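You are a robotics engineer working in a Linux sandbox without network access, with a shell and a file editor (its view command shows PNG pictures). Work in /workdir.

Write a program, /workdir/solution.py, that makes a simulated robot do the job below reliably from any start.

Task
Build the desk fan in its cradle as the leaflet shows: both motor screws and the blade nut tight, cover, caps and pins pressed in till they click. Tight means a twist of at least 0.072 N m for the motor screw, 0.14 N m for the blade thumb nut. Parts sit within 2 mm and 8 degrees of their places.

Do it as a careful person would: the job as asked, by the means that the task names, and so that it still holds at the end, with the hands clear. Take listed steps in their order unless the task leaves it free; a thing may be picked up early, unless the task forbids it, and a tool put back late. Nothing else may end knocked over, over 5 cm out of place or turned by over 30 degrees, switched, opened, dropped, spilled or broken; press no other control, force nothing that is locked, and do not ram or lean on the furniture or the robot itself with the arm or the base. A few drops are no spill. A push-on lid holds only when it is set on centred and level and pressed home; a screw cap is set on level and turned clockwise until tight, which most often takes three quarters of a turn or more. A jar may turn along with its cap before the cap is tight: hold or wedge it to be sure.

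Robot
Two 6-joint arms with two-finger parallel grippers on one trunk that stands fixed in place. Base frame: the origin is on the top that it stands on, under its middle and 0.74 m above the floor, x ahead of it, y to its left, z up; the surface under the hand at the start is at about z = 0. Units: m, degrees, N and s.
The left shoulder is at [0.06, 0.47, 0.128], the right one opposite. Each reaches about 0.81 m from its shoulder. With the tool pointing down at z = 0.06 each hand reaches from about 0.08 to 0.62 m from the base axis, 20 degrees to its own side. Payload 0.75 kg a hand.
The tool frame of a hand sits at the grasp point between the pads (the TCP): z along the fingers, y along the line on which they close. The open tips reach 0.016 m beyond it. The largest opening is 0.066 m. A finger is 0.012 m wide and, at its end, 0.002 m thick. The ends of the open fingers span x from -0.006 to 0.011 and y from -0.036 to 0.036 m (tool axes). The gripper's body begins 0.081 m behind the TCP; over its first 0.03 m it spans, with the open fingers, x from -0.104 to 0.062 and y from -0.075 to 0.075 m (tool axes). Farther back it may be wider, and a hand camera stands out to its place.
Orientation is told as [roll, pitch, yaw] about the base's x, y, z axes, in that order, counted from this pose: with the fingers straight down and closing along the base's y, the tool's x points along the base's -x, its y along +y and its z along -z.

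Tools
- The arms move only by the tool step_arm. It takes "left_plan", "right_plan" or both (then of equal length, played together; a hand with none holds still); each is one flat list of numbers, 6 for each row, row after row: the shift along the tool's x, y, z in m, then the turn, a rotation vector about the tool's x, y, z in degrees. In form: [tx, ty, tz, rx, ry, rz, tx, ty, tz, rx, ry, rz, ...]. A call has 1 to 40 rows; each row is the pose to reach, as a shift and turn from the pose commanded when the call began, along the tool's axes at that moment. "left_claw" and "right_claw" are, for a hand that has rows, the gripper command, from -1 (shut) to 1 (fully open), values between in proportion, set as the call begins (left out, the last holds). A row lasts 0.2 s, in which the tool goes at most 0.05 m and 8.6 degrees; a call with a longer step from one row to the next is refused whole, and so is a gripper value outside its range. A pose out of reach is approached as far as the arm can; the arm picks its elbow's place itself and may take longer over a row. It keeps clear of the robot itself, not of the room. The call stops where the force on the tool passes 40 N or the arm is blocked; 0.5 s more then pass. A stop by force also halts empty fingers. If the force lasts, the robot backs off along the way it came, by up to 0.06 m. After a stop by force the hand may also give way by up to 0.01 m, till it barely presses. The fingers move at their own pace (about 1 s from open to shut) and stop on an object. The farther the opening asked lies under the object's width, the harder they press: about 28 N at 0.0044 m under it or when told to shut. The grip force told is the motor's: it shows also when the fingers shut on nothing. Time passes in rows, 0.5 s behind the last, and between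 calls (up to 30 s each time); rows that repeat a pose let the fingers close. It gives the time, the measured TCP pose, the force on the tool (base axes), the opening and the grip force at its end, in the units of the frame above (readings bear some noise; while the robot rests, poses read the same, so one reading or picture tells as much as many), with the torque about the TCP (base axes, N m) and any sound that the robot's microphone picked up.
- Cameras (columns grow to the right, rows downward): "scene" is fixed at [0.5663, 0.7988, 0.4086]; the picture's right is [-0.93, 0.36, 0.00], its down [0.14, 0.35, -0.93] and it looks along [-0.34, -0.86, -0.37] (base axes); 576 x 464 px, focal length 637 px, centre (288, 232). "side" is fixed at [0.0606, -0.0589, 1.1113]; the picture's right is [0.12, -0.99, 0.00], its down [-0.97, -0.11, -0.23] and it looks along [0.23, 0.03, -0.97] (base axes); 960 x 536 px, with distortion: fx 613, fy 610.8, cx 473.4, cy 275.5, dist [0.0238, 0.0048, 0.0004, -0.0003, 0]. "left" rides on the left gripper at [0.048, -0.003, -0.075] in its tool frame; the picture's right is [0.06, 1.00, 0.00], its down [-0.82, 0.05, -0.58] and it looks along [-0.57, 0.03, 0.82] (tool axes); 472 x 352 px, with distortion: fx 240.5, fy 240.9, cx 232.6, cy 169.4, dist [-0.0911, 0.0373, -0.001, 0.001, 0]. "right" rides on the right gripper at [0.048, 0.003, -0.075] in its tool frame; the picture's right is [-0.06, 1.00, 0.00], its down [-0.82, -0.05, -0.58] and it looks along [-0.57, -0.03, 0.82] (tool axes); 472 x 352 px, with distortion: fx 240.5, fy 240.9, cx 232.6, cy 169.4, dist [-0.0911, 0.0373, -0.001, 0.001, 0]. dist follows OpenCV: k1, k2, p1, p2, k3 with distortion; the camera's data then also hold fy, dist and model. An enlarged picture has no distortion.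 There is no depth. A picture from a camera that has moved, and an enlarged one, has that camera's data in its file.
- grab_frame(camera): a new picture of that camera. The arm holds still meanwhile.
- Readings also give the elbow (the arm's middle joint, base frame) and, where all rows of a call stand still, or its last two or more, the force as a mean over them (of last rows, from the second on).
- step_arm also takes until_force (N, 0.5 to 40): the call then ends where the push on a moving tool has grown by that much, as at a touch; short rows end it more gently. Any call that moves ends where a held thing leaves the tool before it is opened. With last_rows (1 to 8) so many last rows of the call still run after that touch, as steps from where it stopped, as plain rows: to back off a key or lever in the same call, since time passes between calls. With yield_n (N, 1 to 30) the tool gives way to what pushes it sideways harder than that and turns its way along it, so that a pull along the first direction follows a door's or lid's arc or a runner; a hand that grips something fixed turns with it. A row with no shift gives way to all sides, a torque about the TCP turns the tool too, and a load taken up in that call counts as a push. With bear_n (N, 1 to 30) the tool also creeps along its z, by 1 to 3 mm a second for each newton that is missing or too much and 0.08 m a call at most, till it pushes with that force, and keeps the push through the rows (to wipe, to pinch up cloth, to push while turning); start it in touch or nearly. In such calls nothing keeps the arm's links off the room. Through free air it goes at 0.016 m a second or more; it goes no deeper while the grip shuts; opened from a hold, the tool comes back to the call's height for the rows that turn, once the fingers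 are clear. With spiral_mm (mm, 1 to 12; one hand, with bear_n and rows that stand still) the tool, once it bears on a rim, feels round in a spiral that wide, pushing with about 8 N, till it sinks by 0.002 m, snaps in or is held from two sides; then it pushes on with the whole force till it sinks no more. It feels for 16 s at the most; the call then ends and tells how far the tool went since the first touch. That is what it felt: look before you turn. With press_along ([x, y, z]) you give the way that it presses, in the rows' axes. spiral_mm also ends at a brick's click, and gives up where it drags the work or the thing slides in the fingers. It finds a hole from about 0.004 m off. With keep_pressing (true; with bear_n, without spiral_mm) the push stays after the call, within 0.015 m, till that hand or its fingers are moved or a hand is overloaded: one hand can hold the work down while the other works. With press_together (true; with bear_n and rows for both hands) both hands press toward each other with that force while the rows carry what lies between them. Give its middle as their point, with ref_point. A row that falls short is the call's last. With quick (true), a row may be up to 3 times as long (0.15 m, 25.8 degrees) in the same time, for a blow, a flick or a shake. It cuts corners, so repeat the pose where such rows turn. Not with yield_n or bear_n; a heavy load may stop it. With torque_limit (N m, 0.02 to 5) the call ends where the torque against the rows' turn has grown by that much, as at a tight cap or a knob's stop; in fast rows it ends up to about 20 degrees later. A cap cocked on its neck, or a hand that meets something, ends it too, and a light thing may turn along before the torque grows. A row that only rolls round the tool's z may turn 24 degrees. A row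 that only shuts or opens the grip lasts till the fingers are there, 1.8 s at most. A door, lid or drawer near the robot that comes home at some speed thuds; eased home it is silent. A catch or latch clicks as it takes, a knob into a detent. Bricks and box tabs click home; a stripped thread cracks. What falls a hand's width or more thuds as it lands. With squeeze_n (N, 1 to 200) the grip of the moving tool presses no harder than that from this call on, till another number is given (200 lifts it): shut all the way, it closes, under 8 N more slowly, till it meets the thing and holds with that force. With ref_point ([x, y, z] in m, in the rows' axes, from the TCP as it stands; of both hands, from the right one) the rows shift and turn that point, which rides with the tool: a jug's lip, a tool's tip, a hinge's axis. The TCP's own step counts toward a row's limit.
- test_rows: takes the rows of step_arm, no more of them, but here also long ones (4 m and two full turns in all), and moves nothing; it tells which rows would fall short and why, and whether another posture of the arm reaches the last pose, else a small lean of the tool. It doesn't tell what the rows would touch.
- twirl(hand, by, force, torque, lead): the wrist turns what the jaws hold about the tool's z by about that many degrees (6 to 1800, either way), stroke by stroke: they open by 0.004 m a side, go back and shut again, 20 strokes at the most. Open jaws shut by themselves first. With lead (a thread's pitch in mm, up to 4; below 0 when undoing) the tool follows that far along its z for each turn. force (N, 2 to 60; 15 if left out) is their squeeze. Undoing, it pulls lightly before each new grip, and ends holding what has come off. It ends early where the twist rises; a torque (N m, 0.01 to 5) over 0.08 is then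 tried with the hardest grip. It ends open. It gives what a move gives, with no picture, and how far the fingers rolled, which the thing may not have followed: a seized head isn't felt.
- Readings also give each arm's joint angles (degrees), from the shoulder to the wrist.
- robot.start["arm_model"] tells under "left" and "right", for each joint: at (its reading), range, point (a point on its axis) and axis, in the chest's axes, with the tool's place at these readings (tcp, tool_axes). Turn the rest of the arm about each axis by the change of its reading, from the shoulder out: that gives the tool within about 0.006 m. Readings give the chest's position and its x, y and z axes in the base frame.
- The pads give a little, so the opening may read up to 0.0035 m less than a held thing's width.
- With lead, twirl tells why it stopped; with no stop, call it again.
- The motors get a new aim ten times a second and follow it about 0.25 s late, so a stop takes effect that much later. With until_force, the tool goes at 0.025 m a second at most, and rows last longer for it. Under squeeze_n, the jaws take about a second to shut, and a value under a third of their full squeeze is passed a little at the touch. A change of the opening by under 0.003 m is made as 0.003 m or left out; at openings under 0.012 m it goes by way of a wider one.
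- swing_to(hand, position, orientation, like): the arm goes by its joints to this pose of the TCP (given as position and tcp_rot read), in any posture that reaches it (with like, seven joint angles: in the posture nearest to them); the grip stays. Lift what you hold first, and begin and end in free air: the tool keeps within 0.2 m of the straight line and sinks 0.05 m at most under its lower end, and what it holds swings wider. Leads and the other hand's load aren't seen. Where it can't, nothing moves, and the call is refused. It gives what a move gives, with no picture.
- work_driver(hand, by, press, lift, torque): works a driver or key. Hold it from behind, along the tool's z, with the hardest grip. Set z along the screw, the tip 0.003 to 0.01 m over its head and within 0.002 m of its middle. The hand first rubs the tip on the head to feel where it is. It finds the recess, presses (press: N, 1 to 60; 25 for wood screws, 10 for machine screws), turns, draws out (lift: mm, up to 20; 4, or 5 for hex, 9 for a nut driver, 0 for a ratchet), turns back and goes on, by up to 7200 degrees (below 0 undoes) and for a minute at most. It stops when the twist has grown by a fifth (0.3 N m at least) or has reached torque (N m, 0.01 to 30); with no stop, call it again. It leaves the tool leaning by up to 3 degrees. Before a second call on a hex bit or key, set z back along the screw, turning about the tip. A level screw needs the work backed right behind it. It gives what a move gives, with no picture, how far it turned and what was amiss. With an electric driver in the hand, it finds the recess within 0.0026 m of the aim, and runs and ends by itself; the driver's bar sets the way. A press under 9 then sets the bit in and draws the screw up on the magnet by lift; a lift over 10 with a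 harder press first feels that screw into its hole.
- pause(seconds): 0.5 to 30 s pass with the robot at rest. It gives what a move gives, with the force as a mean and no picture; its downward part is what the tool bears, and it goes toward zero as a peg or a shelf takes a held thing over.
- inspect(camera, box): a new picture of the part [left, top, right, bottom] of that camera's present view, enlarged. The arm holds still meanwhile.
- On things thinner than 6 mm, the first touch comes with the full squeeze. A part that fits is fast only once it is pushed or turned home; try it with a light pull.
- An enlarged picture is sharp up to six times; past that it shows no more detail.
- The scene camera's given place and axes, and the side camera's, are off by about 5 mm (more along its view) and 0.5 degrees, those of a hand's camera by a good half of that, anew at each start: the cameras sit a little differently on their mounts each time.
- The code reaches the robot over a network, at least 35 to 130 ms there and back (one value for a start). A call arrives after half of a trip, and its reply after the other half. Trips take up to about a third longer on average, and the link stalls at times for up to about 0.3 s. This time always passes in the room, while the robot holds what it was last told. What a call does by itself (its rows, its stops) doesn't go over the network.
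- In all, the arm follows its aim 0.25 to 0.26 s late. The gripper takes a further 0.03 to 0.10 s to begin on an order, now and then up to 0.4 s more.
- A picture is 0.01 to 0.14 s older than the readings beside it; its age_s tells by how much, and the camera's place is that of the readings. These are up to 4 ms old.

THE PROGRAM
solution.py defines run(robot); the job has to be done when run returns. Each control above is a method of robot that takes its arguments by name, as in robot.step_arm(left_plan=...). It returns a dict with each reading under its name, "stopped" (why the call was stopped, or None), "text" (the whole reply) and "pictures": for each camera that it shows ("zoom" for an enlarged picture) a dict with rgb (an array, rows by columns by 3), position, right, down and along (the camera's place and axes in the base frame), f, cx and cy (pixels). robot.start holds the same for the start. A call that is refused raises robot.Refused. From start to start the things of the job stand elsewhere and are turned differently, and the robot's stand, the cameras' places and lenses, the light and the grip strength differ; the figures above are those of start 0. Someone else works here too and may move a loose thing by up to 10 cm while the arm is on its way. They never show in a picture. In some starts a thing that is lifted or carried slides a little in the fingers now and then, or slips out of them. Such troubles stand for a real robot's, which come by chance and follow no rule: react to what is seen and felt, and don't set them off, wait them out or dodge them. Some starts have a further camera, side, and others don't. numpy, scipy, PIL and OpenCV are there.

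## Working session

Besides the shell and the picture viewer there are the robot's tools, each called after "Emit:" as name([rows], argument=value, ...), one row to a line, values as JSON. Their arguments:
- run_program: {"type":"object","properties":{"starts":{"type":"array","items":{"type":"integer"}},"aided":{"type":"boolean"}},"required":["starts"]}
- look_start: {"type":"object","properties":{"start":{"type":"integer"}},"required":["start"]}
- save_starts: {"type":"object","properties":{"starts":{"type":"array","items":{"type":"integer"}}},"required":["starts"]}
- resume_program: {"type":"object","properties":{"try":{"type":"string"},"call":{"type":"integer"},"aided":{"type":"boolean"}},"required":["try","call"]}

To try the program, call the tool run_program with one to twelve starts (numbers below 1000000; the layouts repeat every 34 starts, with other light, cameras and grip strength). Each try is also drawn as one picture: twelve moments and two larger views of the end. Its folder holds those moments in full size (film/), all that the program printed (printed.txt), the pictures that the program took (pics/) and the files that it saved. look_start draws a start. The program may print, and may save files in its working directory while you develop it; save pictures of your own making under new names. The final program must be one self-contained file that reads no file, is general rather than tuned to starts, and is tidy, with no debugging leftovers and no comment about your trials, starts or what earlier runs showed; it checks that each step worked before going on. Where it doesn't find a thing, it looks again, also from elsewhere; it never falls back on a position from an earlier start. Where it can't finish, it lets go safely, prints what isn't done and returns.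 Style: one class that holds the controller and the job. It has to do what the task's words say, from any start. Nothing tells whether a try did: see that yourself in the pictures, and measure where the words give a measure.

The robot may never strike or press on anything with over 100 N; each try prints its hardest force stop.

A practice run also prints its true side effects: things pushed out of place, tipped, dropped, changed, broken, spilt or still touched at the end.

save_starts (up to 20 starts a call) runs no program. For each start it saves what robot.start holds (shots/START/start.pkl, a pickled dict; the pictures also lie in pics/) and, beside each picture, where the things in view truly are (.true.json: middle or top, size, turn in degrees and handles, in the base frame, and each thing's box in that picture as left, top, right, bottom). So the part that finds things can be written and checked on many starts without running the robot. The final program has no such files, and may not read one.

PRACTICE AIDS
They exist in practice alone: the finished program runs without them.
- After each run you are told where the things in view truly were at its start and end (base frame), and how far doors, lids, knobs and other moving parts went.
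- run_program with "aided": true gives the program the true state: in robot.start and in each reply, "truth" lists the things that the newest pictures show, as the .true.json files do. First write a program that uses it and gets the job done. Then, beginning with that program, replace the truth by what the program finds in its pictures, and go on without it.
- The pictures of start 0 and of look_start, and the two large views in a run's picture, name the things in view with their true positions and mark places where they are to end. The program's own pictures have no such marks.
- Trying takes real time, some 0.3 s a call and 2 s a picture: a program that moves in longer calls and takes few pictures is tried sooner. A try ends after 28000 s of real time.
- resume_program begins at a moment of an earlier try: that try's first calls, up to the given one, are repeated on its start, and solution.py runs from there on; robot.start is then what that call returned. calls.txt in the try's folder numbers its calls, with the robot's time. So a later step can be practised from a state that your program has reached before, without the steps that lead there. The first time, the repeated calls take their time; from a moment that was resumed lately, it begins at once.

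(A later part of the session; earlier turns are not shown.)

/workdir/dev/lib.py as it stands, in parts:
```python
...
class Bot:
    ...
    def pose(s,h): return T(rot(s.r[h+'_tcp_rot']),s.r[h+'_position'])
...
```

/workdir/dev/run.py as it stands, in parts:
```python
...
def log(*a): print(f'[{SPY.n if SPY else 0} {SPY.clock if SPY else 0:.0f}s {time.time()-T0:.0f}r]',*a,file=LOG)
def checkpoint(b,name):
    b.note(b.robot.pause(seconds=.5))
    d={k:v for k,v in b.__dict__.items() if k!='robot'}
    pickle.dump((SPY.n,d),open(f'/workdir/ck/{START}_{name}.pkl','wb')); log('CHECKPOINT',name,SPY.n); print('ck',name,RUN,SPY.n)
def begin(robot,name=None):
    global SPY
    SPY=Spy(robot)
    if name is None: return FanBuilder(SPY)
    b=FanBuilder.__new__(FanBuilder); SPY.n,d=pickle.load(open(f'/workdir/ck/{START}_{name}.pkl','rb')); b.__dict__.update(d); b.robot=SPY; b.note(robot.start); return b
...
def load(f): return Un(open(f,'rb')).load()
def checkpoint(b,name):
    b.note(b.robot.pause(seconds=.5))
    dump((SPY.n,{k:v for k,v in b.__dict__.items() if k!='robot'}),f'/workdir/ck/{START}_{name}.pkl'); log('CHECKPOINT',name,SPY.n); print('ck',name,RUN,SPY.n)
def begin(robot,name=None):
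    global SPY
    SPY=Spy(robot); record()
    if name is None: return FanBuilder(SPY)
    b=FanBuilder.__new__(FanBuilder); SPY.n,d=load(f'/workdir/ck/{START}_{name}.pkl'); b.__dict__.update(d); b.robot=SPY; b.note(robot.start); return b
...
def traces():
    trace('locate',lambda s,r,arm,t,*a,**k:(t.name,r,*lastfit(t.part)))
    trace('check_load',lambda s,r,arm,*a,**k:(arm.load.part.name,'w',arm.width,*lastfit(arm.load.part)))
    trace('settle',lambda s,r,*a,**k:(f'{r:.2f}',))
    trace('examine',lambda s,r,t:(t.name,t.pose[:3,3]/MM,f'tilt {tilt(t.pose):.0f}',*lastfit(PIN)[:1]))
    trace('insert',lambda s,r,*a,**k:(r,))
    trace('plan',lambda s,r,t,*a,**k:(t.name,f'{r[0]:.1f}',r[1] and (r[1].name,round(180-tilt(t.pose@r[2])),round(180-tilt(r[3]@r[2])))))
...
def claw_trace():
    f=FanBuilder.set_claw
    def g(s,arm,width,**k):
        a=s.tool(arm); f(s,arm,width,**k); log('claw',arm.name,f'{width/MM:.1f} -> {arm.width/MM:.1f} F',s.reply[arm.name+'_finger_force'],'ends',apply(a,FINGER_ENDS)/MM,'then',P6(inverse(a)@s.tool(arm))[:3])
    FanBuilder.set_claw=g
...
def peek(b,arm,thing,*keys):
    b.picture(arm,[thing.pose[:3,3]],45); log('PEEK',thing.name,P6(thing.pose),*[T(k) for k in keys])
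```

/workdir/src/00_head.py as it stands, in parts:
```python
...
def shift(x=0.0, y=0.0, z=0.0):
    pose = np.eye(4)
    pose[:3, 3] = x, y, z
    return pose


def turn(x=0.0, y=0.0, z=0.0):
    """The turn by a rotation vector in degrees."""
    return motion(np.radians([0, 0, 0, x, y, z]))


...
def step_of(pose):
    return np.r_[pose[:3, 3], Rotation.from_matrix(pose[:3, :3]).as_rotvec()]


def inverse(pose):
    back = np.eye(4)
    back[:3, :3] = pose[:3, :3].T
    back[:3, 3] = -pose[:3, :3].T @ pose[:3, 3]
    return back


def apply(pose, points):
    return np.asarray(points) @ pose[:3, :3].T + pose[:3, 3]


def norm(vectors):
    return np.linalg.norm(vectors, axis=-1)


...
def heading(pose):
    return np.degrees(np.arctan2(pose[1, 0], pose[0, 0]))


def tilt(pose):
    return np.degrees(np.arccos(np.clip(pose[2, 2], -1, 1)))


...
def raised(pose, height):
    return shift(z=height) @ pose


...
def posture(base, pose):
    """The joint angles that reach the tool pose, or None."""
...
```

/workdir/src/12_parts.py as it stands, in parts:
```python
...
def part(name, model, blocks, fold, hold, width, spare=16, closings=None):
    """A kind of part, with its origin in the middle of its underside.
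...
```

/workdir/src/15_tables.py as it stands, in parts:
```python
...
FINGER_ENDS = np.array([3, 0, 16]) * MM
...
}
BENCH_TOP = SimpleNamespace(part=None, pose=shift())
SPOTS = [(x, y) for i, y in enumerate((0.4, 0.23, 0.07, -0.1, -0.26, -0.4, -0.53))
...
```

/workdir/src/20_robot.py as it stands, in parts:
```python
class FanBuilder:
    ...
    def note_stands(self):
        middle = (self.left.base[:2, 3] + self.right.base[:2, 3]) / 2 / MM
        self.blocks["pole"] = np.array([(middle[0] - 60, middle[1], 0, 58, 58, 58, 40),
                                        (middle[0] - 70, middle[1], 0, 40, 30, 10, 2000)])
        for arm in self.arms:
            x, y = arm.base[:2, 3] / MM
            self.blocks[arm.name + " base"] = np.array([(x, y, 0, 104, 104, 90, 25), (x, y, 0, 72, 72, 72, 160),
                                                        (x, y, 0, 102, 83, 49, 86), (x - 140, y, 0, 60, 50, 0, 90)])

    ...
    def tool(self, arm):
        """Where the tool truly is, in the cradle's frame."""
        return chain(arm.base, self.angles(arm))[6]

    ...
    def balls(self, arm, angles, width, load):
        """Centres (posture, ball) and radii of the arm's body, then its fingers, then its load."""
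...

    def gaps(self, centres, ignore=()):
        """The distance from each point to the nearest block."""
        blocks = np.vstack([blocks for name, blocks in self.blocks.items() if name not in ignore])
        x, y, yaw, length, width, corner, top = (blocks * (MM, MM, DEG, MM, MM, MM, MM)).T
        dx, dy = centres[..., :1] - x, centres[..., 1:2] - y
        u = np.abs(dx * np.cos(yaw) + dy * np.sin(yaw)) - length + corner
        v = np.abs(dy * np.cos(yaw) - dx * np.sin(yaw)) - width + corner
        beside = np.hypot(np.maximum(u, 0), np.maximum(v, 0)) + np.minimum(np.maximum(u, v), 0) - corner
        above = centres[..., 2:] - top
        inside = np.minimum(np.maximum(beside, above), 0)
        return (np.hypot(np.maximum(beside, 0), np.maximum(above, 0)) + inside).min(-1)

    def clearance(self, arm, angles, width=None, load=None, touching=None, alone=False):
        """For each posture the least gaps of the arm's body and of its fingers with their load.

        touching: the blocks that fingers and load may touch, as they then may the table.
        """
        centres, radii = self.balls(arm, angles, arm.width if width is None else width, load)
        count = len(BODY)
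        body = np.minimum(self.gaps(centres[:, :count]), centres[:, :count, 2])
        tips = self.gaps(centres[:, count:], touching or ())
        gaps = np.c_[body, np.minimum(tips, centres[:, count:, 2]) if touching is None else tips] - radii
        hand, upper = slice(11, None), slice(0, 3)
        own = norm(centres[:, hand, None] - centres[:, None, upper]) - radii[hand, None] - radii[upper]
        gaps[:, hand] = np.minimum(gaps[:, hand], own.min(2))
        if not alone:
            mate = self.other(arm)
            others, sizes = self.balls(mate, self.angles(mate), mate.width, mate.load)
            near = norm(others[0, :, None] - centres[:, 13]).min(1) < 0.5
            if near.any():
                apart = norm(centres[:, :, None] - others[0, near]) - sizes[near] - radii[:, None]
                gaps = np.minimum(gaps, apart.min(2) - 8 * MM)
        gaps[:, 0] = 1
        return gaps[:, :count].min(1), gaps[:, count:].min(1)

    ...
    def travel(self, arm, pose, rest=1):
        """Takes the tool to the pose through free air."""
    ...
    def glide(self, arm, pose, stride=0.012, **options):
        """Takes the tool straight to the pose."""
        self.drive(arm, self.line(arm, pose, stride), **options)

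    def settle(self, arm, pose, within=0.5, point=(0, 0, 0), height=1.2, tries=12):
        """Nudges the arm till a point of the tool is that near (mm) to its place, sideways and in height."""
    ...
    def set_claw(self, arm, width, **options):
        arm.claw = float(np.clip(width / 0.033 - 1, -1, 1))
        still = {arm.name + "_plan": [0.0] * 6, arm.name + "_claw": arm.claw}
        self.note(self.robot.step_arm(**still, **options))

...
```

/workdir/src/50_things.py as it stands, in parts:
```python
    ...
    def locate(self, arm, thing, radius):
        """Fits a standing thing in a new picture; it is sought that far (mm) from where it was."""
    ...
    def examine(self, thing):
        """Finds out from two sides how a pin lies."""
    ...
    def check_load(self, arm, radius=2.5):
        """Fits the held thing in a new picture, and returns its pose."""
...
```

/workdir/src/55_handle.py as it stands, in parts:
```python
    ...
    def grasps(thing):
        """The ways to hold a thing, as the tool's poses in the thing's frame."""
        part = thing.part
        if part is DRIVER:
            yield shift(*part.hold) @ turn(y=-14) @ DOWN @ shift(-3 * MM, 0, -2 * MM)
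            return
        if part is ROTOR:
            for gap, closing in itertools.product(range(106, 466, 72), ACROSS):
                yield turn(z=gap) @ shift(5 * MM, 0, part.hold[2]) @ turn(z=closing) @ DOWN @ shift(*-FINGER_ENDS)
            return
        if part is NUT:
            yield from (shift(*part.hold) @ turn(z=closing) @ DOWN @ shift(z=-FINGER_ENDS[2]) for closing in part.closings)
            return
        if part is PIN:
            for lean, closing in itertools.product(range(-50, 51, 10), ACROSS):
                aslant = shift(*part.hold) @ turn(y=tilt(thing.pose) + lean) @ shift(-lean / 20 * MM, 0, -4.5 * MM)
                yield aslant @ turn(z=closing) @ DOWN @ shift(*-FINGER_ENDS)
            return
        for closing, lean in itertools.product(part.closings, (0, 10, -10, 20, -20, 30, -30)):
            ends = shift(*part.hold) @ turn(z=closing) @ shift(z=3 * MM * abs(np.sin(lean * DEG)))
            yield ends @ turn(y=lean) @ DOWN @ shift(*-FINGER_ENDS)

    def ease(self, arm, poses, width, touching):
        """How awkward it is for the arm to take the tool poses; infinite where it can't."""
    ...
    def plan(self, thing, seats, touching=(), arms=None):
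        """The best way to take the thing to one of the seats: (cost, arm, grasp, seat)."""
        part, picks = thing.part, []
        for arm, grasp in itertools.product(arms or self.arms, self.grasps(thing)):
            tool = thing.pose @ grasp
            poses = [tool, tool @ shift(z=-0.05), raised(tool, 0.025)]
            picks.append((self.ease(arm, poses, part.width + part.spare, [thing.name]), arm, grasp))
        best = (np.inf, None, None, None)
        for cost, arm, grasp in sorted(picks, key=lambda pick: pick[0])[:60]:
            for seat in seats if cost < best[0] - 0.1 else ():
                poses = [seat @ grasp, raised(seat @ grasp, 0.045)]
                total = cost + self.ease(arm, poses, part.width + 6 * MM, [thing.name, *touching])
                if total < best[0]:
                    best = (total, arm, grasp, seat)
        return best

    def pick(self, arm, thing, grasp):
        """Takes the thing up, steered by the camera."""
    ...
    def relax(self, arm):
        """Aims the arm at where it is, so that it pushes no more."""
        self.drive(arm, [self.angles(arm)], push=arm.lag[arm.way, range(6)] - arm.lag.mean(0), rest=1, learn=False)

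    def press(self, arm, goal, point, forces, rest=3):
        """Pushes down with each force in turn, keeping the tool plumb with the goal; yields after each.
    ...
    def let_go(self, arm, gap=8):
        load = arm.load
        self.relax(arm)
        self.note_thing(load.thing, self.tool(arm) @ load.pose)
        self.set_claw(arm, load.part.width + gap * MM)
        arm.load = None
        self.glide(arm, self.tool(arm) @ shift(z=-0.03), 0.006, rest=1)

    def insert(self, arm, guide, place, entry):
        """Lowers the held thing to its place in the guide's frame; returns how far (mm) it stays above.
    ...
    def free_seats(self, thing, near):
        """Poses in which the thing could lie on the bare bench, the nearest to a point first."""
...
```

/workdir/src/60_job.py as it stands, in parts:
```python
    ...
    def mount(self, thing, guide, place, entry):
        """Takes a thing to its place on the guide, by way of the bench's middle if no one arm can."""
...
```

```bash
cd /workdir; python3 - <<'E'
p='src/55_handle.py'; s=open(p).read()
s=s.replace("""        for closing, lean in itertools.product(part.closings, (0, 10, -10, 20, -20, 30, -30)):
            ends = shift(*part.hold) @ turn(z=closing) @ shift(z=3 * MM * abs(np.sin(lean * DEG)))
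""","""        offsets = (0, 20, -20, 40, -40, 56, -56) if part is COVER else (0,)
        for closing, lean, offset in itertools.product(part.closings, range(-40, 41, 10), offsets):
            ends = shift(*part.hold) @ turn(z=closing) @ shift(offset * MM, 0, 3 * MM * abs(np.sin(lean * DEG)))
""")
s=s.replace("""            picks.append((self.ease(arm, poses, part.width + part.spare, [thing.name]), arm, grasp))""","""            off_centre = norm(apply(grasp, FINGER_ENDS) - part.hold) / 0.03
            picks.append((self.ease(arm, poses, part.width + part.spare, [thing.name]) + off_centre ** 2, arm, grasp))""")
open(p,'w').write(s)
E
cat > solution.py <<'E'
import sys; sys.path.insert(0,'/workdir/dev')
from run import *
def home(b,arm,forces=np.linspace(4,30,10)):
    G=raised(b.tool(arm),-.003)
    for f,h in zip(forces,b.press(arm,G,arm.load.pose[:3,3],forces)):
        log(f'f {f:.0f} h {h:.1f}',b.reply.get('heard'),b.reply[arm.name+'_contact_force'])
        if b.reply.get('heard'): break
    b.check_load(arm)
@guarded
def run(robot):
    b=begin(robot,'board'); arm=b.right; H=b.the(HOUSING); C=b.the(COVER); traces(); claw_trace(); b.note_stands()
    arm=b.mount(C,H,shift(0,-.0705,.040),13); peek(b,arm,H,'cover','housing')
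    checkpoint(b,'cover_on')
    home(b,arm); peek(b,arm,H,'cover','housing')
    b.let_go(arm); peek(b,arm,C,'cover','housing')
    checkpoint(b,'cover')
E
```

```text
(no output)
```

Emit:
resume_program(try="040_start5", call=502, aided=true)

```text
start 5: the program ran to its end; ended at 754 s after 24 calls; force stops 0; side effects: none; picture: runs/045_start5/film.png
truly, at the start (base frame, m): desk fan housing middle [0.185, 0.204, 0.024], turned 61.0 degrees; eared motor middle [0.203, -0.015, 0.023], turned 95.0 degrees; fan rotor middle [0.533, -0.358, 0.005], turned 110.0 degrees; battery pack middle [0.549, 0.274, 0.009], turned 50.0 degrees; speed board middle [0.397, -0.226, 0.014], turned -54.0 degrees; front guard middle [0.136, -0.197, 0.014], turned -141.0 degrees; motor screw middle [0.45, 0.055, 0.03], turned 0.0 degrees; motor screw middle [0.45, 0.015, 0.03], turned 0.0 degrees; push pin middle [0.272, -0.04, 0.013], turned -72.0 degrees; push pin middle [0.318, -0.262, 0.005], turned -94.0 degrees; push pin middle [0.453, -0.278, 0.005], turned 177.0 degrees; push pin middle [0.327, -0.295, 0.005], turned -84.0 degrees; blade thumb nut middle [0.446, 0.133, 0.007], turned 83.0 degrees; battery cover middle [0.208, -0.532, 0.01], turned -120.0 degrees; speed wheel cap middle [0.359, -0.491, 0.007], turned -148.0 degrees; hub cap middle [0.348, -0.405, 0.005], turned -113.0 degrees
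truly, at the end (base frame, m): desk fan housing middle [0.316, -0.045, 0.032], turned 0.0 degrees; eared motor middle [0.316, -0.017, 0.034], turned 0.0 degrees; fan rotor middle [0.314, -0.017, 0.043], turned 22.0 degrees; battery pack middle [0.287, -0.119, 0.055], turned 0.0 degrees; speed board middle [0.355, -0.118, 0.064], turned 0.0 degrees; front guard middle [0.136, -0.197, 0.014], turned -141.0 degrees; motor screw middle [0.45, 0.015, 0.03], turned 0.0 degrees; push pin middle [0.137, -0.046, 0.005], turned -89.0 degrees; push pin middle [0.318, -0.262, 0.005], turned -94.0 degrees; push pin middle [0.453, -0.278, 0.005], turned 177.0 degrees; push pin middle [0.327, -0.295, 0.005], turned -84.0 degrees; blade thumb nut middle [0.316, -0.017, 0.055], turned 90.0 degrees; battery cover middle [0.208, -0.532, 0.01], turned -120.0 degrees; speed wheel cap middle [0.359, -0.491, 0.007], turned -148.0 degrees; hub cap middle [0.348, -0.405, 0.005], turned -113.0 degrees; electric cross screwdriver middle [0.31, 0.382, 0.159], turned 0.0 degrees
Traceback (most recent call last):
  File "/workdir/dev/run.py", line 88, in run
    try: fn(robot)
  File "solution.py", line 12, in run
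    arm=b.mount(C,H,shift(0,-.0705,.040),13); peek(b,arm,H,'cover','housing')
  File "fan", line 1234, in mount
    self.pick(arm, thing, grasp)
  File "fan", line 1143, in pick
    self.check_load(arm)
  File "/workdir/dev/run.py", line 82, in g
    r=f(s,*a,**k); log(name,*show(s,r,*a,**k)); return r
  File "fan", line 1054, in check_load
    raise Trouble(f"the {part.name} isn't held well")
run.Trouble: the battery cover isn't held well
```

```bash
cd /workdir; dev/lg 50 | cut -c1-220
```

```text
[502 727s 1r] plan battery cover 13 3.4 ('right', 10, 10)
[503 729s 1r] claw right 66.0 -> 66.1 F 0.0 ends [ 38.05 -72.13  82.84] then [-0.29  0.19 -0.8 ]
[505 734s 3r] locate battery cover 13 True share 1.00 n 166 moved [-0.73  1.57 -0.11  0.1  -0.09 -0.41]
[506 735s 4r] TEXT right hand out of reach, approached as far as the arm can: row 3 (row 3: the arm would meet the robot's body; short by 0.005 m and 0.0 degrees)
[507 735s 4r] locate battery cover 13 True share 1.00 n 164 moved [-0.21 -0.11  0.05  0.08 -0.    0.01]
[508 736s 4r] TEXT right hand out of reach, approached as far as the arm can: row 2 (row 2: the arm would meet the robot's body; short by 0.009 m and 1.0 degrees)
[509 737s 5r] TEXT right hand out of reach, approached as far as the arm can: row 1 (row 1: the arm would meet the robot's body; short by 0.005 m and 1.0 degrees)
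[510 738s 5r] TEXT right hand out of reach, approached as far as the arm can: row 1 (row 1: the arm would meet the robot's body; short by 0.004 m and 1.0 degrees)
[511 738s 5r] TEXT right hand out of reach, approached as far as the arm can: row 1 (row 1: the arm would meet the robot's body; short by 0.004 m and 1.0 degrees)
[512 739s 5r] TEXT right hand out of reach, approached as far as the arm can: row 1 (row 1: the arm would meet the robot's body; short by 0.004 m and 1.0 degrees)
[513 740s 6r] TEXT right hand out of reach, approached as far as the arm can: row 1 (row 1: the arm would meet the robot's body; short by 0.004 m and 1.0 degrees)
[514 741s 6r] TEXT right hand out of reach, approached as far as the arm can: row 1 (row 1: the arm would meet the robot's body; short by 0.004 m and 1.0 degrees)
[515 742s 6r] TEXT right hand out of reach, approached as far as the arm can: row 1 (row 1: the arm would meet the robot's body; short by 0.004 m and 1.0 degrees)
[516 742s 6r] TEXT right hand out of reach, approached as far as the arm can: row 1 (row 1: the arm would meet the robot's body; short by 0.004 m and 1.0 degrees)
[517 743s 6r] TEXT right hand out of reach, approached as far as the arm can: row 1 (row 1: the arm would meet the robot's body; short by 0.004 m and 1.0 degrees)
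[518 744s 7r] TEXT right hand out of reach, approached as far as the arm can: row 1 (row 1: the arm would meet the robot's body; short by 0.004 m and 0.0 degrees)
[519 745s 7r] TEXT right hand out of reach, approached as far as the arm can: row 1 (row 1: the arm would meet the robot's body; short by 0.004 m and 0.0 degrees)
[519 745s 7r] settle 4.09
[520 746s 7r] TEXT right hand out of reach, approached as far as the arm can: row 3 (row 3: the arm would meet the robot's body; short by 0.006 m and 0.0 degrees)
[521 747s 8r] TEXT right hand out of reach, approached as far as the arm can: row 2 (row 2: the arm would meet the robot's body; short by 0.007 m and 0.0 degrees)
[522 748s 8r] TEXT right hand out of reach, approached as far as the arm can: row 3 (row 3: the arm would meet the robot's body; short by 0.01 m and 0.0 degrees)
[523 749s 8r] TEXT right hand out of reach, approached as far as the arm can: row 3 (row 3: the arm would meet the robot's body; short by 0.013 m and 1.0 degrees)
[524 750s 9r] TEXT right hand out of reach, approached as far as the arm can: row 3 (row 3: the arm would meet the robot's body; short by 0.005 m and 0.0 degrees)
[524 750s 9r] settle 12.28
[525 752s 9r] claw right 0.0 -> 0.0 F 23.7 ends [-108.37 -474.66   68.87] then [0.1  0.19 0.26]
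[526 754s 9r] Traceback (most recent call last):
  File "/workdir/dev/run.py", line 88, in run
    try: fn(robot)
  File "solution.py", line 12, in run
    arm=b.mount(C,H,shift(0,-.0705,.040),13); peek(b,arm,H,'cover','housing')
  File "fan", line 1234, in mount
    self.pick(arm, thing, grasp)
  File "fan", line 1143, in pick
    self.check_load(arm)
  File "/workdir/dev/run.py", line 82, in g
    r=f(s,*a,**k); log(name,*show(s,r,*a,**k)); return r
  File "fan", line 1054, in check_load
    raise Trouble(f"the {part.name} isn't held well")
run.Trouble: the battery cover isn't held well
```

```bash
cd /workdir; dev/py <<'E'
b=ck('5_board'); b.note_stands(); arm=b.right; C=b.the(COVER); H=b.the(HOUSING)
print(arm.errors[:6]/UNITS,arm.zeros/DEG)
c,a,g,seat=b.plan(C,[H.pose@shift(0,-.0705,.04)],[H.name,'plate','brackets'])
X=C.pose@g; print(c,apply(g,FINGER_ENDS)/MM)
for h in (0,.01,.02,.03,.04,.05,.06):
    q=posture(arm.base,X@shift(z=-h))
    fake=SimpleNamespace(base=shift(0,0,.128)); bb=FanBuilder.__new__(FanBuilder); bb.blocks={'a':np.array([(0,0,0,100,81,49,85),(0,0,0,31,31,31,160)],float)}
    out=[]
    for qq in (q,q-arm.zeros):
        Cc,R=b.balls(fake,qq,.066,None); d=(bb.gaps(Cc[:,11:])-R[11:])[0]/MM; out+=[round(d.min(),1),d.argmin(),Cc[0,11+d.argmin()]/MM]
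    print(h,*out)
E
```

```text
[-32.81  28.21  -0.21  -0.33   0.33   1.56] [ 0.   -0.44 -0.3  -4.59 -2.56 -2.72]
3.351296738314605 [-20.     0.     9.52]
0 5.4 46 [120.06 -36.67  76.6 ] -3.0 46 [111.81 -21.53  76.75]
0.01 6.2 46 [120.91 -35.24  86.46] -1.9 46 [112.79 -19.92  86.55]
0.02 9.7 46 [121.76 -33.82  96.32] 3.0 46 [113.77 -18.35  96.35]
0.03 15.5 43 [126.59 -32.4   89.62] 7.0 43 [117.96 -16.18  89.45]
0.04 19.6 43 [127.44 -30.98  99.48] 12.2 43 [118.91 -14.64  99.28]
0.05 24.6 40 [131.53 -29.56  95.88] 16.1 40 [122.47 -12.55  95.53]
0.06 29.7 40 [132.38 -28.13 105.74] 20.6 37 [125.41 -10.56  94.92]
```

```bash
cd /workdir; python3 - <<'E'
p='src/20_robot.py'; s=open(p).read()
s=s.replace("""                                                        (x, y, 0, 102, 83, 49, 86), (x - 140, y, 0, 60, 50, 0, 90)])""","""                                                        (x - 140, y, 0, 60, 50, 0, 90)])""")
s=s.replace('''    def gaps(self, centres, ignore=()):
        """The distance from each point to the nearest block."""
        blocks = np.vstack([blocks for name, blocks in self.blocks.items() if name not in ignore])
''','''    def gaps(self, centres, ignore=(), blocks=None):
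        """The distance from each point to the nearest block."""
        if blocks is None:
            blocks = np.vstack([blocks for name, blocks in self.blocks.items() if name not in ignore])
''')
s=s.replace('''        centres, radii = self.balls(arm, angles, arm.width if width is None else width, load)
''','''        width = arm.width if width is None else width
        centres, radii = self.balls(arm, angles, width, load)
''')
s=s.replace('''        if not alone:
            mate =''','''        if norm(centres[:, count, :2] - arm.base[:2, 3]).min() < 0.25:
            told = self.balls(arm, angles - arm.zeros, width, None)[0][:, hand] - (*arm.base[:2, 3], 0)
            barred = (self.gaps(told, blocks=KEEP_OUT) - radii[hand][:told.shape[1]]).min(1)
            gaps[:, 1] = np.minimum(gaps[:, 1], barred)
        if not alone:
            mate =''')
open(p,'w').write(s)
p='src/15_tables.py'; s=open(p).read()
s=s.replace('''BENCH_TOP =''','''# Round its own base the robot refuses to take a hand into this block.
KEEP_OUT = np.array([(0, 0, 0, 100, 81, 49, 85)], float)
BENCH_TOP =''')
open(p,'w').write(s)
E
dev/py <<'E'
b=ck('5_board'); b.note_stands(); arm=b.right; C=b.the(COVER); H=b.the(HOUSING)
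t=time.time(); c,a,g,seat=b.plan(C,[H.pose@shift(0,-.0705,.04)],[H.name,'plate','brackets']); print(time.time()-t)
print(c,g is not None and (apply(g,FINGER_ENDS)/MM,180-tilt(g)))
for seats in b.free_seats(C,(-.13,.02)):
    c,a,g,seat=b.plan(C,seats); print(c,g is not None and (apply(g,FINGER_ENDS)/MM,180-tilt(g)));break
E
```

```text
0.7502872943878174
5.28402293591109 (array([-56.  ,   0.  ,   9.52]), np.float64(10.000000000000028))
5.260567611820913 (array([-56.  ,   0.  ,   9.52]), np.float64(10.000000000000028))
```

Emit:
resume_program(try="040_start5", call=502, aided=true)

```text
start 5: the program ran to its end; ended at 767 s after 29 calls; force stops 1, the hardest at 42 N; side effects: df cover is still touched; picture: runs/046_start5/film.png
truly, at the start (base frame, m): desk fan housing middle [0.185, 0.204, 0.024], turned 61.0 degrees; eared motor middle [0.203, -0.015, 0.023], turned 95.0 degrees; fan rotor middle [0.533, -0.358, 0.005], turned 110.0 degrees; battery pack middle [0.549, 0.274, 0.009], turned 50.0 degrees; speed board middle [0.397, -0.226, 0.014], turned -54.0 degrees; front guard middle [0.136, -0.197, 0.014], turned -141.0 degrees; motor screw middle [0.45, 0.055, 0.03], turned 0.0 degrees; motor screw middle [0.45, 0.015, 0.03], turned 0.0 degrees; push pin middle [0.272, -0.04, 0.013], turned -72.0 degrees; push pin middle [0.318, -0.262, 0.005], turned -94.0 degrees; push pin middle [0.453, -0.278, 0.005], turned 177.0 degrees; push pin middle [0.327, -0.295, 0.005], turned -84.0 degrees; blade thumb nut middle [0.446, 0.133, 0.007], turned 83.0 degrees; battery cover middle [0.208, -0.532, 0.01], turned -120.0 degrees; speed wheel cap middle [0.359, -0.491, 0.007], turned -148.0 degrees; hub cap middle [0.348, -0.405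, 0.005], turned -113.0 degrees
truly, at the end (base frame, m): desk fan housing middle [0.316, -0.045, 0.032], turned 0.0 degrees; eared motor middle [0.316, -0.017, 0.034], turned 0.0 degrees; fan rotor middle [0.314, -0.017, 0.043], turned 23.0 degrees; battery pack middle [0.287, -0.119, 0.055], turned 0.0 degrees; speed board middle [0.355, -0.118, 0.064], turned 0.0 degrees; front guard middle [0.136, -0.197, 0.014], turned -141.0 degrees; motor screw middle [0.45, 0.015, 0.03], turned 0.0 degrees; push pin middle [0.137, -0.046, 0.005], turned -89.0 degrees; push pin middle [0.318, -0.262, 0.005], turned -94.0 degrees; push pin middle [0.453, -0.278, 0.005], turned 177.0 degrees; push pin middle [0.327, -0.295, 0.005], turned -84.0 degrees; blade thumb nut middle [0.316, -0.017, 0.055], turned 90.0 degrees; battery cover middle [0.316, -0.116, 0.06], turned 0.0 degrees; speed wheel cap middle [0.359, -0.491, 0.007], turned -148.0 degrees; hub cap middle [0.348, -0.405, 0.005], turned -113.0 degrees; electric cross screwdriver middle [0.31, 0.382, 0.159], turned 0.0 degrees
ck cover_on 046_start5 524
ll last):
  File "/workdir/dev/run.py", line 88, in run
    try: fn(robot)
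  File "solution.py", line 14, in run
    home(b,arm); peek(b,arm,H,'cover','housing')
  File "solution.py", line 5, in home
    for f,h in zip(forces,b.press(arm,G,arm.load.pose[:3,3],forces)):
  File "fan", line 1179, in press
    self.aim_at(arm, [plumb - arm.zeros - friction + push + trim] * (1 + rest))
  File "fan", line 593, in aim_at
    self.send(arm, poses[1:], **options)
  File "fan", line 584, in send
    raise Trouble(reply["stopped"])
run.Trouble: stopped in row 3 (right hand): the force on the tool passed its limit at 42 N (the readings are from after the stop); the commanded pose is now the measured one
```

```bash
cd /workdir; dev/lg 50 | cut -c1-220
```

```text
[502 727s 1r] plan battery cover 13 5.3 ('right', 10, 10)
[503 729s 1r] claw right 66.0 -> 66.1 F 0.0 ends [ 38.05 -72.13  82.84] then [-0.29  0.19 -0.71]
[505 735s 4r] locate battery cover 13 True share 1.00 n 316 moved [-0.09  1.44  0.09  0.15 -0.13 -0.4 ]
[507 736s 5r] locate battery cover 13 True share 0.99 n 314 moved [ 0.13 -0.13  0.04  0.06 -0.06 -0.01]
[508 738s 5r] settle 0.56
[509 739s 6r] settle 0.34
[510 741s 6r] claw right 0.0 -> 55.9 F 33.5 ends [ -79.27 -439.16    9.47] then [0.   0.03 0.65]
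[512 742s 7r] check_load battery cover w 0.0559 share 1.00 n 283 moved [-0.91  0.42 -0.1   0.09  0.01 -0.02]
[514 749s 12r] check_load battery cover w 0.0559 share 0.95 n 271 moved [-0.08  0.12  0.02  0.06  0.01  0.04]
[515 749s 12r] locate housing 0 True share 0.88 n 518 moved [-0.12 -0.09  0.35  0.32  0.07  0.12]
[517 751s 14r] check_load battery cover w 0.0559 share 0.95 n 270 moved [ 0.05 -0.02 -0.06 -0.08 -0.01  0.01]
[518 751s 14r] locate housing 0 True share 0.90 n 490 moved [ 0.01  0.11  0.01 -0.04  0.05 -0.05]
[521 754s 16r] settle 0.25
[522 756s 17r] insert [-0.44  0.4   0.94  0.32  0.29  0.04]
[523 756s 18r] PEEK housing 0 [ 0.36 -0.64  8.28  0.   -0.21 -0.05] [('battery cover', [-1.0, -71.0, 60.0], 0.0, 0)] [('desk fan housing', [-1.0, 0.0, 32.0], 0.0, 0)]
[524 758s 18r] CHECKPOINT cover_on 524
[525 759s 20r] f 4 h 2.4 None [3.5, 3.4, 11.0]
[526 760s 21r] f 7 h 1.7 None [2.5, 0.9, 12.2]
[527 762s 23r] f 10 h 1.7 None [4.9, 0.8, 17.7]
[528 763s 24r] f 13 h 1.0 None [5.5, -1.7, 21.2]
[529 764s 25r] f 16 h 0.6 None [9.7, 1.7, 27.7]
[530 766s 27r] f 18 h -0.4 None [10.4, -1.4, 33.8]
[531 767s 28r] STOPPED step_arm stopped in row 3 (right hand): the force on the tool passed its limit at 42 N (the readings are from after the stop); the commanded pose is now the measured one
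[531 767s 28r] Traceback (most recent call last):
  File "/workdir/dev/run.py", line 88, in run
    try: fn(robot)
  File "solution.py", line 14, in run
    home(b,arm); peek(b,arm,H,'cover','housing')
  File "solution.py", line 5, in home
    for f,h in zip(forces,b.press(arm,G,arm.load.pose[:3,3],forces)):
  File "fan", line 1179, in press
    self.aim_at(arm, [plumb - arm.zeros - friction + push + trim] * (1 + rest))
  File "fan", line 593, in aim_at
    self.send(arm, poses[1:], **options)
  File "fan", line 584, in send
    raise Trouble(reply["stopped"])
run.Trouble: stopped in row 3 (right hand): the force on the tool passed its limit at 42 N (the readings are from after the stop); the commanded pose is now the measured one
```

```bash
cd /workdir; cat > solution.py <<'E'
import sys; sys.path.insert(0,'/workdir/dev')
from run import *
def thumb(b,arm,spot,forces=np.arange(3,30,2.)):
    b.set_claw(arm,0)
    X=min((shift(*spot)@turn(z=c)@DOWN@shift(*-FINGER_ENDS) for c in range(0,360,15)),key=lambda X:b.ease(arm,[X,raised(X,.03)],0,[t.name for t in b.things])+norm(step_of(inverse(b.tool(arm))@X)[3:]))
    b.travel(arm,raised(X,.02),rest=1); b.settle(arm,raised(X,.005),.8,FINGER_ENDS)
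    for f,h in zip(forces,b.press(arm,X,FINGER_ENDS,forces)):
        log(f'f {f:.0f} h {h:.1f}',b.reply.get('heard'),b.reply[arm.name+'_contact_force'])
        if b.reply.get('heard'): break
    b.relax(arm); b.glide(arm,raised(b.tool(arm),.03),rest=1)
@guarded
def run(robot):
    b=begin(robot,'cover_on'); arm=b.right; H=b.the(HOUSING); C=b.the(COVER); traces(); claw_trace(); b.note_stands()
    b.let_go(arm); peek(b,arm,C,'cover','housing')
    thumb(b,arm,apply(H.pose,(0,-.0705,.059))); b.locate(arm,C,2); peek(b,arm,C,'cover','housing')
    checkpoint(b,'cover')
    W=b.the(WHEEL)
    arm=b.mount(W,H,shift(.038,-.072,.060),10); b.let_go(arm); peek(b,arm,W,'wheel')
    thumb(b,arm,apply(H.pose,(.038,-.072,.073))); b.locate(arm,W,2); peek(b,arm,W,'wheel')
    checkpoint(b,'wheel')
    G=b.the(GUARD)
    arm=b.mount(G,H,shift(0,.029,.040),6); b.let_go(arm); b.locate(arm,G,2); peek(b,arm,G,'guard')
    checkpoint(b,'guard')
E
```

```text
(no output)
```

Emit:
resume_program(try="046_start5", call=524, aided=true)

```text
start 5: the program ran to its end; ended at 895 s after 104 calls; force stops 0; side effects: none; picture: runs/047_start5/film.png
truly, at the start (base frame, m): desk fan housing middle [0.185, 0.204, 0.024], turned 61.0 degrees; eared motor middle [0.203, -0.015, 0.023], turned 95.0 degrees; fan rotor middle [0.533, -0.358, 0.005], turned 110.0 degrees; battery pack middle [0.549, 0.274, 0.009], turned 50.0 degrees; speed board middle [0.397, -0.226, 0.014], turned -54.0 degrees; front guard middle [0.136, -0.197, 0.014], turned -141.0 degrees; motor screw middle [0.45, 0.055, 0.03], turned 0.0 degrees; motor screw middle [0.45, 0.015, 0.03], turned 0.0 degrees; push pin middle [0.272, -0.04, 0.013], turned -72.0 degrees; push pin middle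 [0.318, -0.262, 0.005], turned -94.0 degrees; push pin middle [0.453, -0.278, 0.005], turned 177.0 degrees; push pin middle [0.327, -0.295, 0.005], turned -84.0 degrees; blade thumb nut middle [0.446, 0.133, 0.007], turned 83.0 degrees; battery cover middle [0.208, -0.532, 0.01], turned -120.0 degrees; speed wheel cap middle [0.359, -0.491, 0.007], turned -148.0 degrees; hub cap middle [0.348, -0.405, 0.005], turned -113.0 degrees
truly, at the end (base frame, m): desk fan housing middle [0.316, -0.045, 0.032], turned 0.0 degrees; eared motor middle [0.316, -0.017, 0.034], turned 0.0 degrees; fan rotor middle [0.314, -0.017, 0.043], turned 23.0 degrees; battery pack middle [0.287, -0.119, 0.055], turned 0.0 degrees; speed board middle [0.354, -0.118, 0.064], turned 0.0 degrees; front guard middle [0.316, -0.017, 0.063], turned 0.0 degrees; motor screw middle [0.45, 0.015, 0.03], turned 0.0 degrees; push pin middle [0.137, -0.046, 0.005], turned -89.0 degrees; push pin middle [0.318, -0.262, 0.005], turned -94.0 degrees; push pin middle [0.453, -0.278, 0.005], turned 177.0 degrees; push pin middle [0.327, -0.295, 0.005], turned -84.0 degrees; blade thumb nut middle [0.316, -0.017, 0.055], turned 90.0 degrees; battery cover middle [0.316, -0.116, 0.059], turned 0.0 degrees; speed wheel cap middle [0.354, -0.118, 0.076], turned -180.0 degrees; hub cap middle [0.348, -0.405, 0.005], turned -113.0 degrees; electric cross screwdriver middle [0.31, 0.382, 0.159], turned 0.0 degrees
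ck cover 047_start5 543
ck wheel 047_start5 602
ck guard 047_start5 628
```

```bash
cd /workdir; dev/lg 70 | cut -c1-220
```

```text
[526 759s 12r] claw right 65.0 -> 65.0 F 0.0 ends [-55.82 -70.82  58.55] then [-0.55  0.62  0.05]
[528 761s 13r] PEEK battery cover 13 [ -0.56 -70.42  49.55   0.29  -0.02   0.18] [('battery cover', [-1.0, -71.0, 60.0], 0.0, 0)] [('desk fan housing', [-1.0, 0.0, 32.0], 0.0, 0)]
[529 763s 13r] claw right 0.0 -> 0.0 F 23.7 ends [-60.26 -72.19  84.87] then [ 0.65  1.01 -0.63]
[532 767s 15r] settle 0.61
[533 769s 15r] f 3 h 3.3 None [-2.1, -4.0, 4.0]
[534 770s 16r] f 5 h 3.2 None [2.2, 2.2, 11.7]
[535 772s 17r] f 7 h 3.0 None [2.4, 2.1, 15.2]
[536 773s 18r] f 9 h 3.1 None [-1.1, -2.6, 14.6]
[537 774s 19r] f 11 h 3.0 None [-0.9, -1.1, 16.4]
[538 776s 20r] TEXT heard: snap
[538 776s 20r] f 13 h 2.0 snap [-2.7, -3.4, 15.6]
[541 778s 22r] locate battery cover 13 True share 0.82 n 67 moved [-1.66  0.01  1.38 -0.01  0.14 -0.11]
[542 778s 22r] PEEK battery cover 13 [ -2.22 -70.42  50.93   0.29   0.12   0.08] [('battery cover', [-1.0, -71.0, 59.0], 0.0, 0)] [('desk fan housing', [-1.0, 0.0, 32.0], 0.0, 0)]
[543 779s 22r] CHECKPOINT cover 543
[543 779s 26r] plan speed wheel cap 14 1.9 ('right', 0, 0)
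[544 784s 27r] claw right 43.6 -> 44.1 F 0.1 ends [ -0.5  -71.99  96.18] then [-0.29 -0.24 -2.53]
[546 790s 29r] locate speed wheel cap 14 True share 0.71 n 109 moved [ 1.07  0.12 -0.54 -0.21 -0.43  0.  ]
[548 791s 29r] locate speed wheel cap 14 True share 0.63 n 97 moved [-0.34 -0.1   0.65 -0.06 -0.08 -0.  ]
[550 793s 30r] settle 0.58
[554 798s 31r] settle 0.86
[555 799s 31r] claw right 0.0 -> 25.5 F 33.3 ends [  44.29 -446.37    4.22] then [-0.05 -0.27  0.  ]
[557 801s 32r] check_load speed wheel cap w 0.0255 share 0.90 n 94 moved [-0.9   0.12 -0.2   0.48 -0.33 -0.  ]
[561 817s 43r] check_load speed wheel cap w 0.0255 share 0.81 n 85 moved [-0.02 -0.01  0.01 -0.12  0.08  0.  ]
[562 817s 44r] locate housing 0 True share 0.74 n 454 moved [-0.78  0.17 -0.14 -0.07  0.16 -0.03]
[564 818s 45r] check_load speed wheel cap w 0.0255 share 0.81 n 85 moved [-0.01  0.02  0.03  0.12  0.01 -0.  ]
[565 818s 45r] locate housing 0 True share 0.71 n 357 moved [ 0.14 -0.08 -0.17 -0.02 -0.02  0.  ]
[569 823s 47r] settle 0.30
[570 825s 48r] insert [ 0.47  0.36  0.65 -0.01  0.02  0.13]
[572 827s 50r] TEXT heard: snap
[572 827s 50r] claw right 35.6 -> 35.3 F 0.1 ends [ 36.83 -72.64  73.05] then [ 0.13  1.12 -0.29]
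[574 829s 50r] PEEK speed wheel cap 14 [  37.08  -72.73   68.78    0.13    0.   -179.95] [('speed wheel cap', [37.0, -73.0, 76.0], -180.0, 0)]
[575 830s 51r] claw right 0.0 -> 0.0 F 22.6 ends [ 36.6  -74.52  98.38] then [ 0.1  -0.09 -0.5 ]
[583 838s 53r] settle 0.34
[584 839s 53r] f 3 h 3.2 None [-4.1, -4.0, 1.4]
[585 841s 54r] f 5 h 2.8 None [4.6, 4.4, 11.7]
[586 842s 55r] f 7 h 2.8 None [2.9, 2.5, 11.7]
[587 843s 56r] f 9 h 2.8 None [3.4, 3.2, 14.2]
[588 845s 57r] f 11 h 2.8 None [0.1, 1.3, 13.8]
[589 846s 58r] f 13 h 2.8 None [-0.9, 0.4, 15.7]
[590 848s 59r] f 15 h 2.8 None [-2.6, -2.8, 16.1]
[591 849s 59r] f 17 h 2.6 None [-0.4, -1.6, 17.3]
[592 850s 60r] f 19 h 2.6 None [1.4, 1.6, 22.2]
[593 852s 61r] f 21 h 2.6 None [0.9, 0.5, 23.6]
[594 853s 62r] f 23 h 2.6 None [-1.6, -0.7, 24.6]
[595 854s 63r] f 25 h 2.5 None [4.1, 4.6, 29.4]
[596 856s 64r] f 27 h 2.5 None [-3.0, -4.4, 26.8]
[597 857s 65r] f 29 h 2.5 None [3.5, 2.1, 35.5]
[600 860s 67r] locate speed wheel cap 14 True share 0.83 n 109 moved [ 0.09 -0.03  1.38 -0.12 -0.61  0.  ]
[601 860s 67r] PEEK speed wheel cap 14 [  36.99  -72.69   70.16   -0.83    0.18 -179.94] [('speed wheel cap', [37.0, -73.0, 76.0], -180.0, 0)]
[602 861s 67r] CHECKPOINT wheel 602
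[602 861s 68r] plan front guard 5 0.0 ('right', 0, 0)
[603 863s 68r] claw right 56.0 -> 55.9 F 0.1 ends [ 37.24 -72.53 114.9 ] then [-0.1  -0.26 -3.08]
[605 866s 69r] locate front guard 5 True share 0.97 n 483 moved [ 0.04 -0.07 -0.49  0.13 -0.02 -0.01]
[607 867s 70r] locate front guard 5 True share 0.93 n 411 moved [-0.02  0.    0.35  0.02  0.03 -0.03]
[608 868s 70r] settle 0.20
[609 870s 71r] settle 0.39
[610 872s 72r] claw right 0.0 -> 38.8 F 33.4 ends [-181.2  -152.54   21.88] then [-0.41  0.53  1.12]
[612 873s 73r] check_load front guard w 0.0388 share 0.86 n 311 moved [-1.7   0.14 -0.04  0.08  0.08  0.04]
[615 884s 79r] check_load front guard w 0.0388 share 0.88 n 319 moved [-0.07  0.01  0.01 -0.05 -0.04 -0.14]
[616 884s 80r] locate housing 0 False share 0.00 n 0 moved [0. 0. 0. 0. 0. 0.]
[618 886s 81r] check_load front guard w 0.0388 share 0.89 n 324 moved [-0.02  0.02 -0.01 -0.02 -0.01  0.08]
[619 886s 81r] locate housing 0 False share 0.00 n 0 moved [0. 0. 0. 0. 0. 0.]
[621 888s 82r] settle 0.34
[622 890s 84r] insert [-0.38  0.78  1.03  0.28 -0.15 -0.02]
[624 892s 86r] claw right 48.0 -> 47.9 F 0.0 ends [ 1.21 29.06 69.99] then [-0.17  0.28  0.1 ]
[626 894s 86r] locate front guard 5 True share 0.95 n 409 moved [ 0.29 -0.93 -0.17 -0.2   0.07 -0.08]
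[627 894s 87r] PEEK front guard 5 [-0.47 28.37 48.88  0.   -0.16 -0.17] [('front guard', [-1.0, 28.0, 63.0], 0.0, 0)]
[628 895s 87r] CHECKPOINT guard 628
```

```bash
cd /workdir; python3 - <<'E'
s=open('solution.py').read()
s=s[:s.index("    b=begin(")]+"""    b=begin(robot,'guard'); arm=b.right; H=b.the(HOUSING); G=b.the(GUARD); traces(); claw_trace(); b.note_stands()
    G.pose=G.pose@turn(z=-90*round(heading(G.pose)/90))
    for k,(pin,(x,y)) in enumerate(zip([t for t in b.things if t.part is PIN],CORNERS)):
        b.examine(pin)
        place=shift(.0582*x,.0582*y,-.0045)
        places=[G.pose@place@turn(z=a) for a in range(0,360,15)]
        cost,arm,grasp,seat=b.plan(pin,places,[G.name,H.name])
        b.pick(arm,pin,grasp); b.insert(arm,G,inverse(G.pose)@seat@shift(z=.003),20.5); b.let_go(arm); peek(b,arm,pin,'pin')
        thumb(b,arm,apply(G.pose@place,(0,0,.032)),np.arange(3,24,2.)); peek(b,arm,pin,'pin')
        checkpoint(b,f'pin{k}')
    U=b.the(HUB)
    arm=b.mount(U,G,shift(z=.025),3); b.let_go(arm); peek(b,arm,U,'hub')
    thumb(b,arm,apply(G.pose,(0,0,.034))); b.locate(arm,U,2); peek(b,arm,U,'hub')
    checkpoint(b,'hub')
"""
open('solution.py','w').write(s)
E
```

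```text
(no output)
```

Emit:
resume_program(try="047_start5", call=628, aided=true)

```text
start 5: the program ran to its end; ended at 904 s after 4 calls; force stops 0; side effects: none; picture: runs/048_start5/film.png
truly, at the start (base frame, m): desk fan housing middle [0.185, 0.204, 0.024], turned 61.0 degrees; eared motor middle [0.203, -0.015, 0.023], turned 95.0 degrees; fan rotor middle [0.533, -0.358, 0.005], turned 110.0 degrees; battery pack middle [0.549, 0.274, 0.009], turned 50.0 degrees; speed board middle [0.397, -0.226, 0.014], turned -54.0 degrees; front guard middle [0.136, -0.197, 0.014], turned -141.0 degrees; motor screw middle [0.45, 0.055, 0.03], turned 0.0 degrees; motor screw middle [0.45, 0.015, 0.03], turned 0.0 degrees; push pin middle [0.272, -0.04, 0.013], turned -72.0 degrees; push pin middle [0.318, -0.262, 0.005], turned -94.0 degrees; push pin middle [0.453, -0.278, 0.005], turned 177.0 degrees; push pin middle [0.327, -0.295, 0.005], turned -84.0 degrees; blade thumb nut middle [0.446, 0.133, 0.007], turned 83.0 degrees; battery cover middle [0.208, -0.532, 0.01], turned -120.0 degrees; speed wheel cap middle [0.359, -0.491, 0.007], turned -148.0 degrees; hub cap middle [0.348, -0.405, 0.005], turned -113.0 degrees
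truly, at the end (base frame, m): desk fan housing middle [0.316, -0.045, 0.032], turned 0.0 degrees; eared motor middle [0.316, -0.017, 0.034], turned 0.0 degrees; fan rotor middle [0.314, -0.017, 0.043], turned 23.0 degrees; speed board middle [0.354, -0.118, 0.064], turned 0.0 degrees; front guard middle [0.316, -0.017, 0.063], turned 0.0 degrees; motor screw middle [0.45, 0.015, 0.03], turned 0.0 degrees; push pin middle [0.137, -0.046, 0.005], turned -89.0 degrees; push pin middle [0.453, -0.278, 0.005], turned 177.0 degrees; push pin middle [0.327, -0.295, 0.005], turned -84.0 degrees; blade thumb nut middle [0.316, -0.017, 0.055], turned 90.0 degrees; battery cover middle [0.316, -0.116, 0.059], turned 0.0 degrees; speed wheel cap middle [0.354, -0.118, 0.076], turned -180.0 degrees; hub cap middle [0.348, -0.405, 0.005], turned -113.0 degrees; electric cross screwdriver middle [0.31, 0.382, 0.159], turned 0.0 degrees; way bar (green end pushed in: it drives in; red: o middle [0.311, 0.376, 0.109], slid to 0.005 (shut -0.005, open 0.005); electric cross screwdriver shaft middle [0.312, 0.38, 0.055], turned to -3044.3 degrees (shut 0.0, open 360.0)
truly, parts that move: way bar (green end pushed in: it drives in; red: o slides from -5 (shut) to 5 (open) mm: 5 at the start, 5 to 5 on the way, 5 at the end; electric cross screwdriver shaft turns from 0 (shut) to 360 (open) degrees: -3044.3 at the start, -3044.3 to -3044.3 on the way, -3044.3 at the end
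 last):
  File "/workdir/dev/run.py", line 88, in run
    try: fn(robot)
  File "solution.py", line 20, in run
    b.pick(arm,pin,grasp); b.insert(arm,G,inverse(G.pose)@seat@shift(z=.003),20.5); b.let_go(arm); peek(b,arm,pin,'pin')
  File "fan", line 1134, in pick
    self.set_claw(arm, part.width + part.spare)
  File "/workdir/dev/run.py", line 111, in g
    a=s.tool(arm); f(s,arm,width,**k); log('claw',arm.name,f'{width/MM:.1f} -> {arm.width/MM:.1f} F',s.reply[arm.name+'_finger_force'],'ends',apply(a,FINGER_ENDS)/MM,'then',P6(inverse(a)@s.tool(arm))[:3])
  File "fan", line 467, in tool
    return chain(arm.base, self.angles(arm))[6]
AttributeError: 'NoneType' object has no attribute 'base'
```

```bash
cd /workdir; dev/lg 170 | grep -v 'claw\|settle' | cut -c1-200
```

```text
[632 904s 66r] examine push pin 8 [-164.24   -1.3     2.28] tilt 80 share 0.74 n 224 moved
[632 904s 66r] plan push pin 8 inf None
[632 904s 66r] Traceback (most recent call last):
  File "/workdir/dev/run.py", line 88, in run
    try: fn(robot)
  File "solution.py", line 20, in run
    b.pick(arm,pin,grasp); b.insert(arm,G,inverse(G.pose)@seat@shift(z=.003),20.5); b.let_go(arm); peek(b,arm,pin,'pin')
  File "fan", line 1134, in pick
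  File "/workdir/dev/run.py", line 111, in g
  File "fan", line 467, in tool
    return chain(arm.base, self.angles(arm))[6]
AttributeError: 'NoneType' object has no attribute 'base'
```

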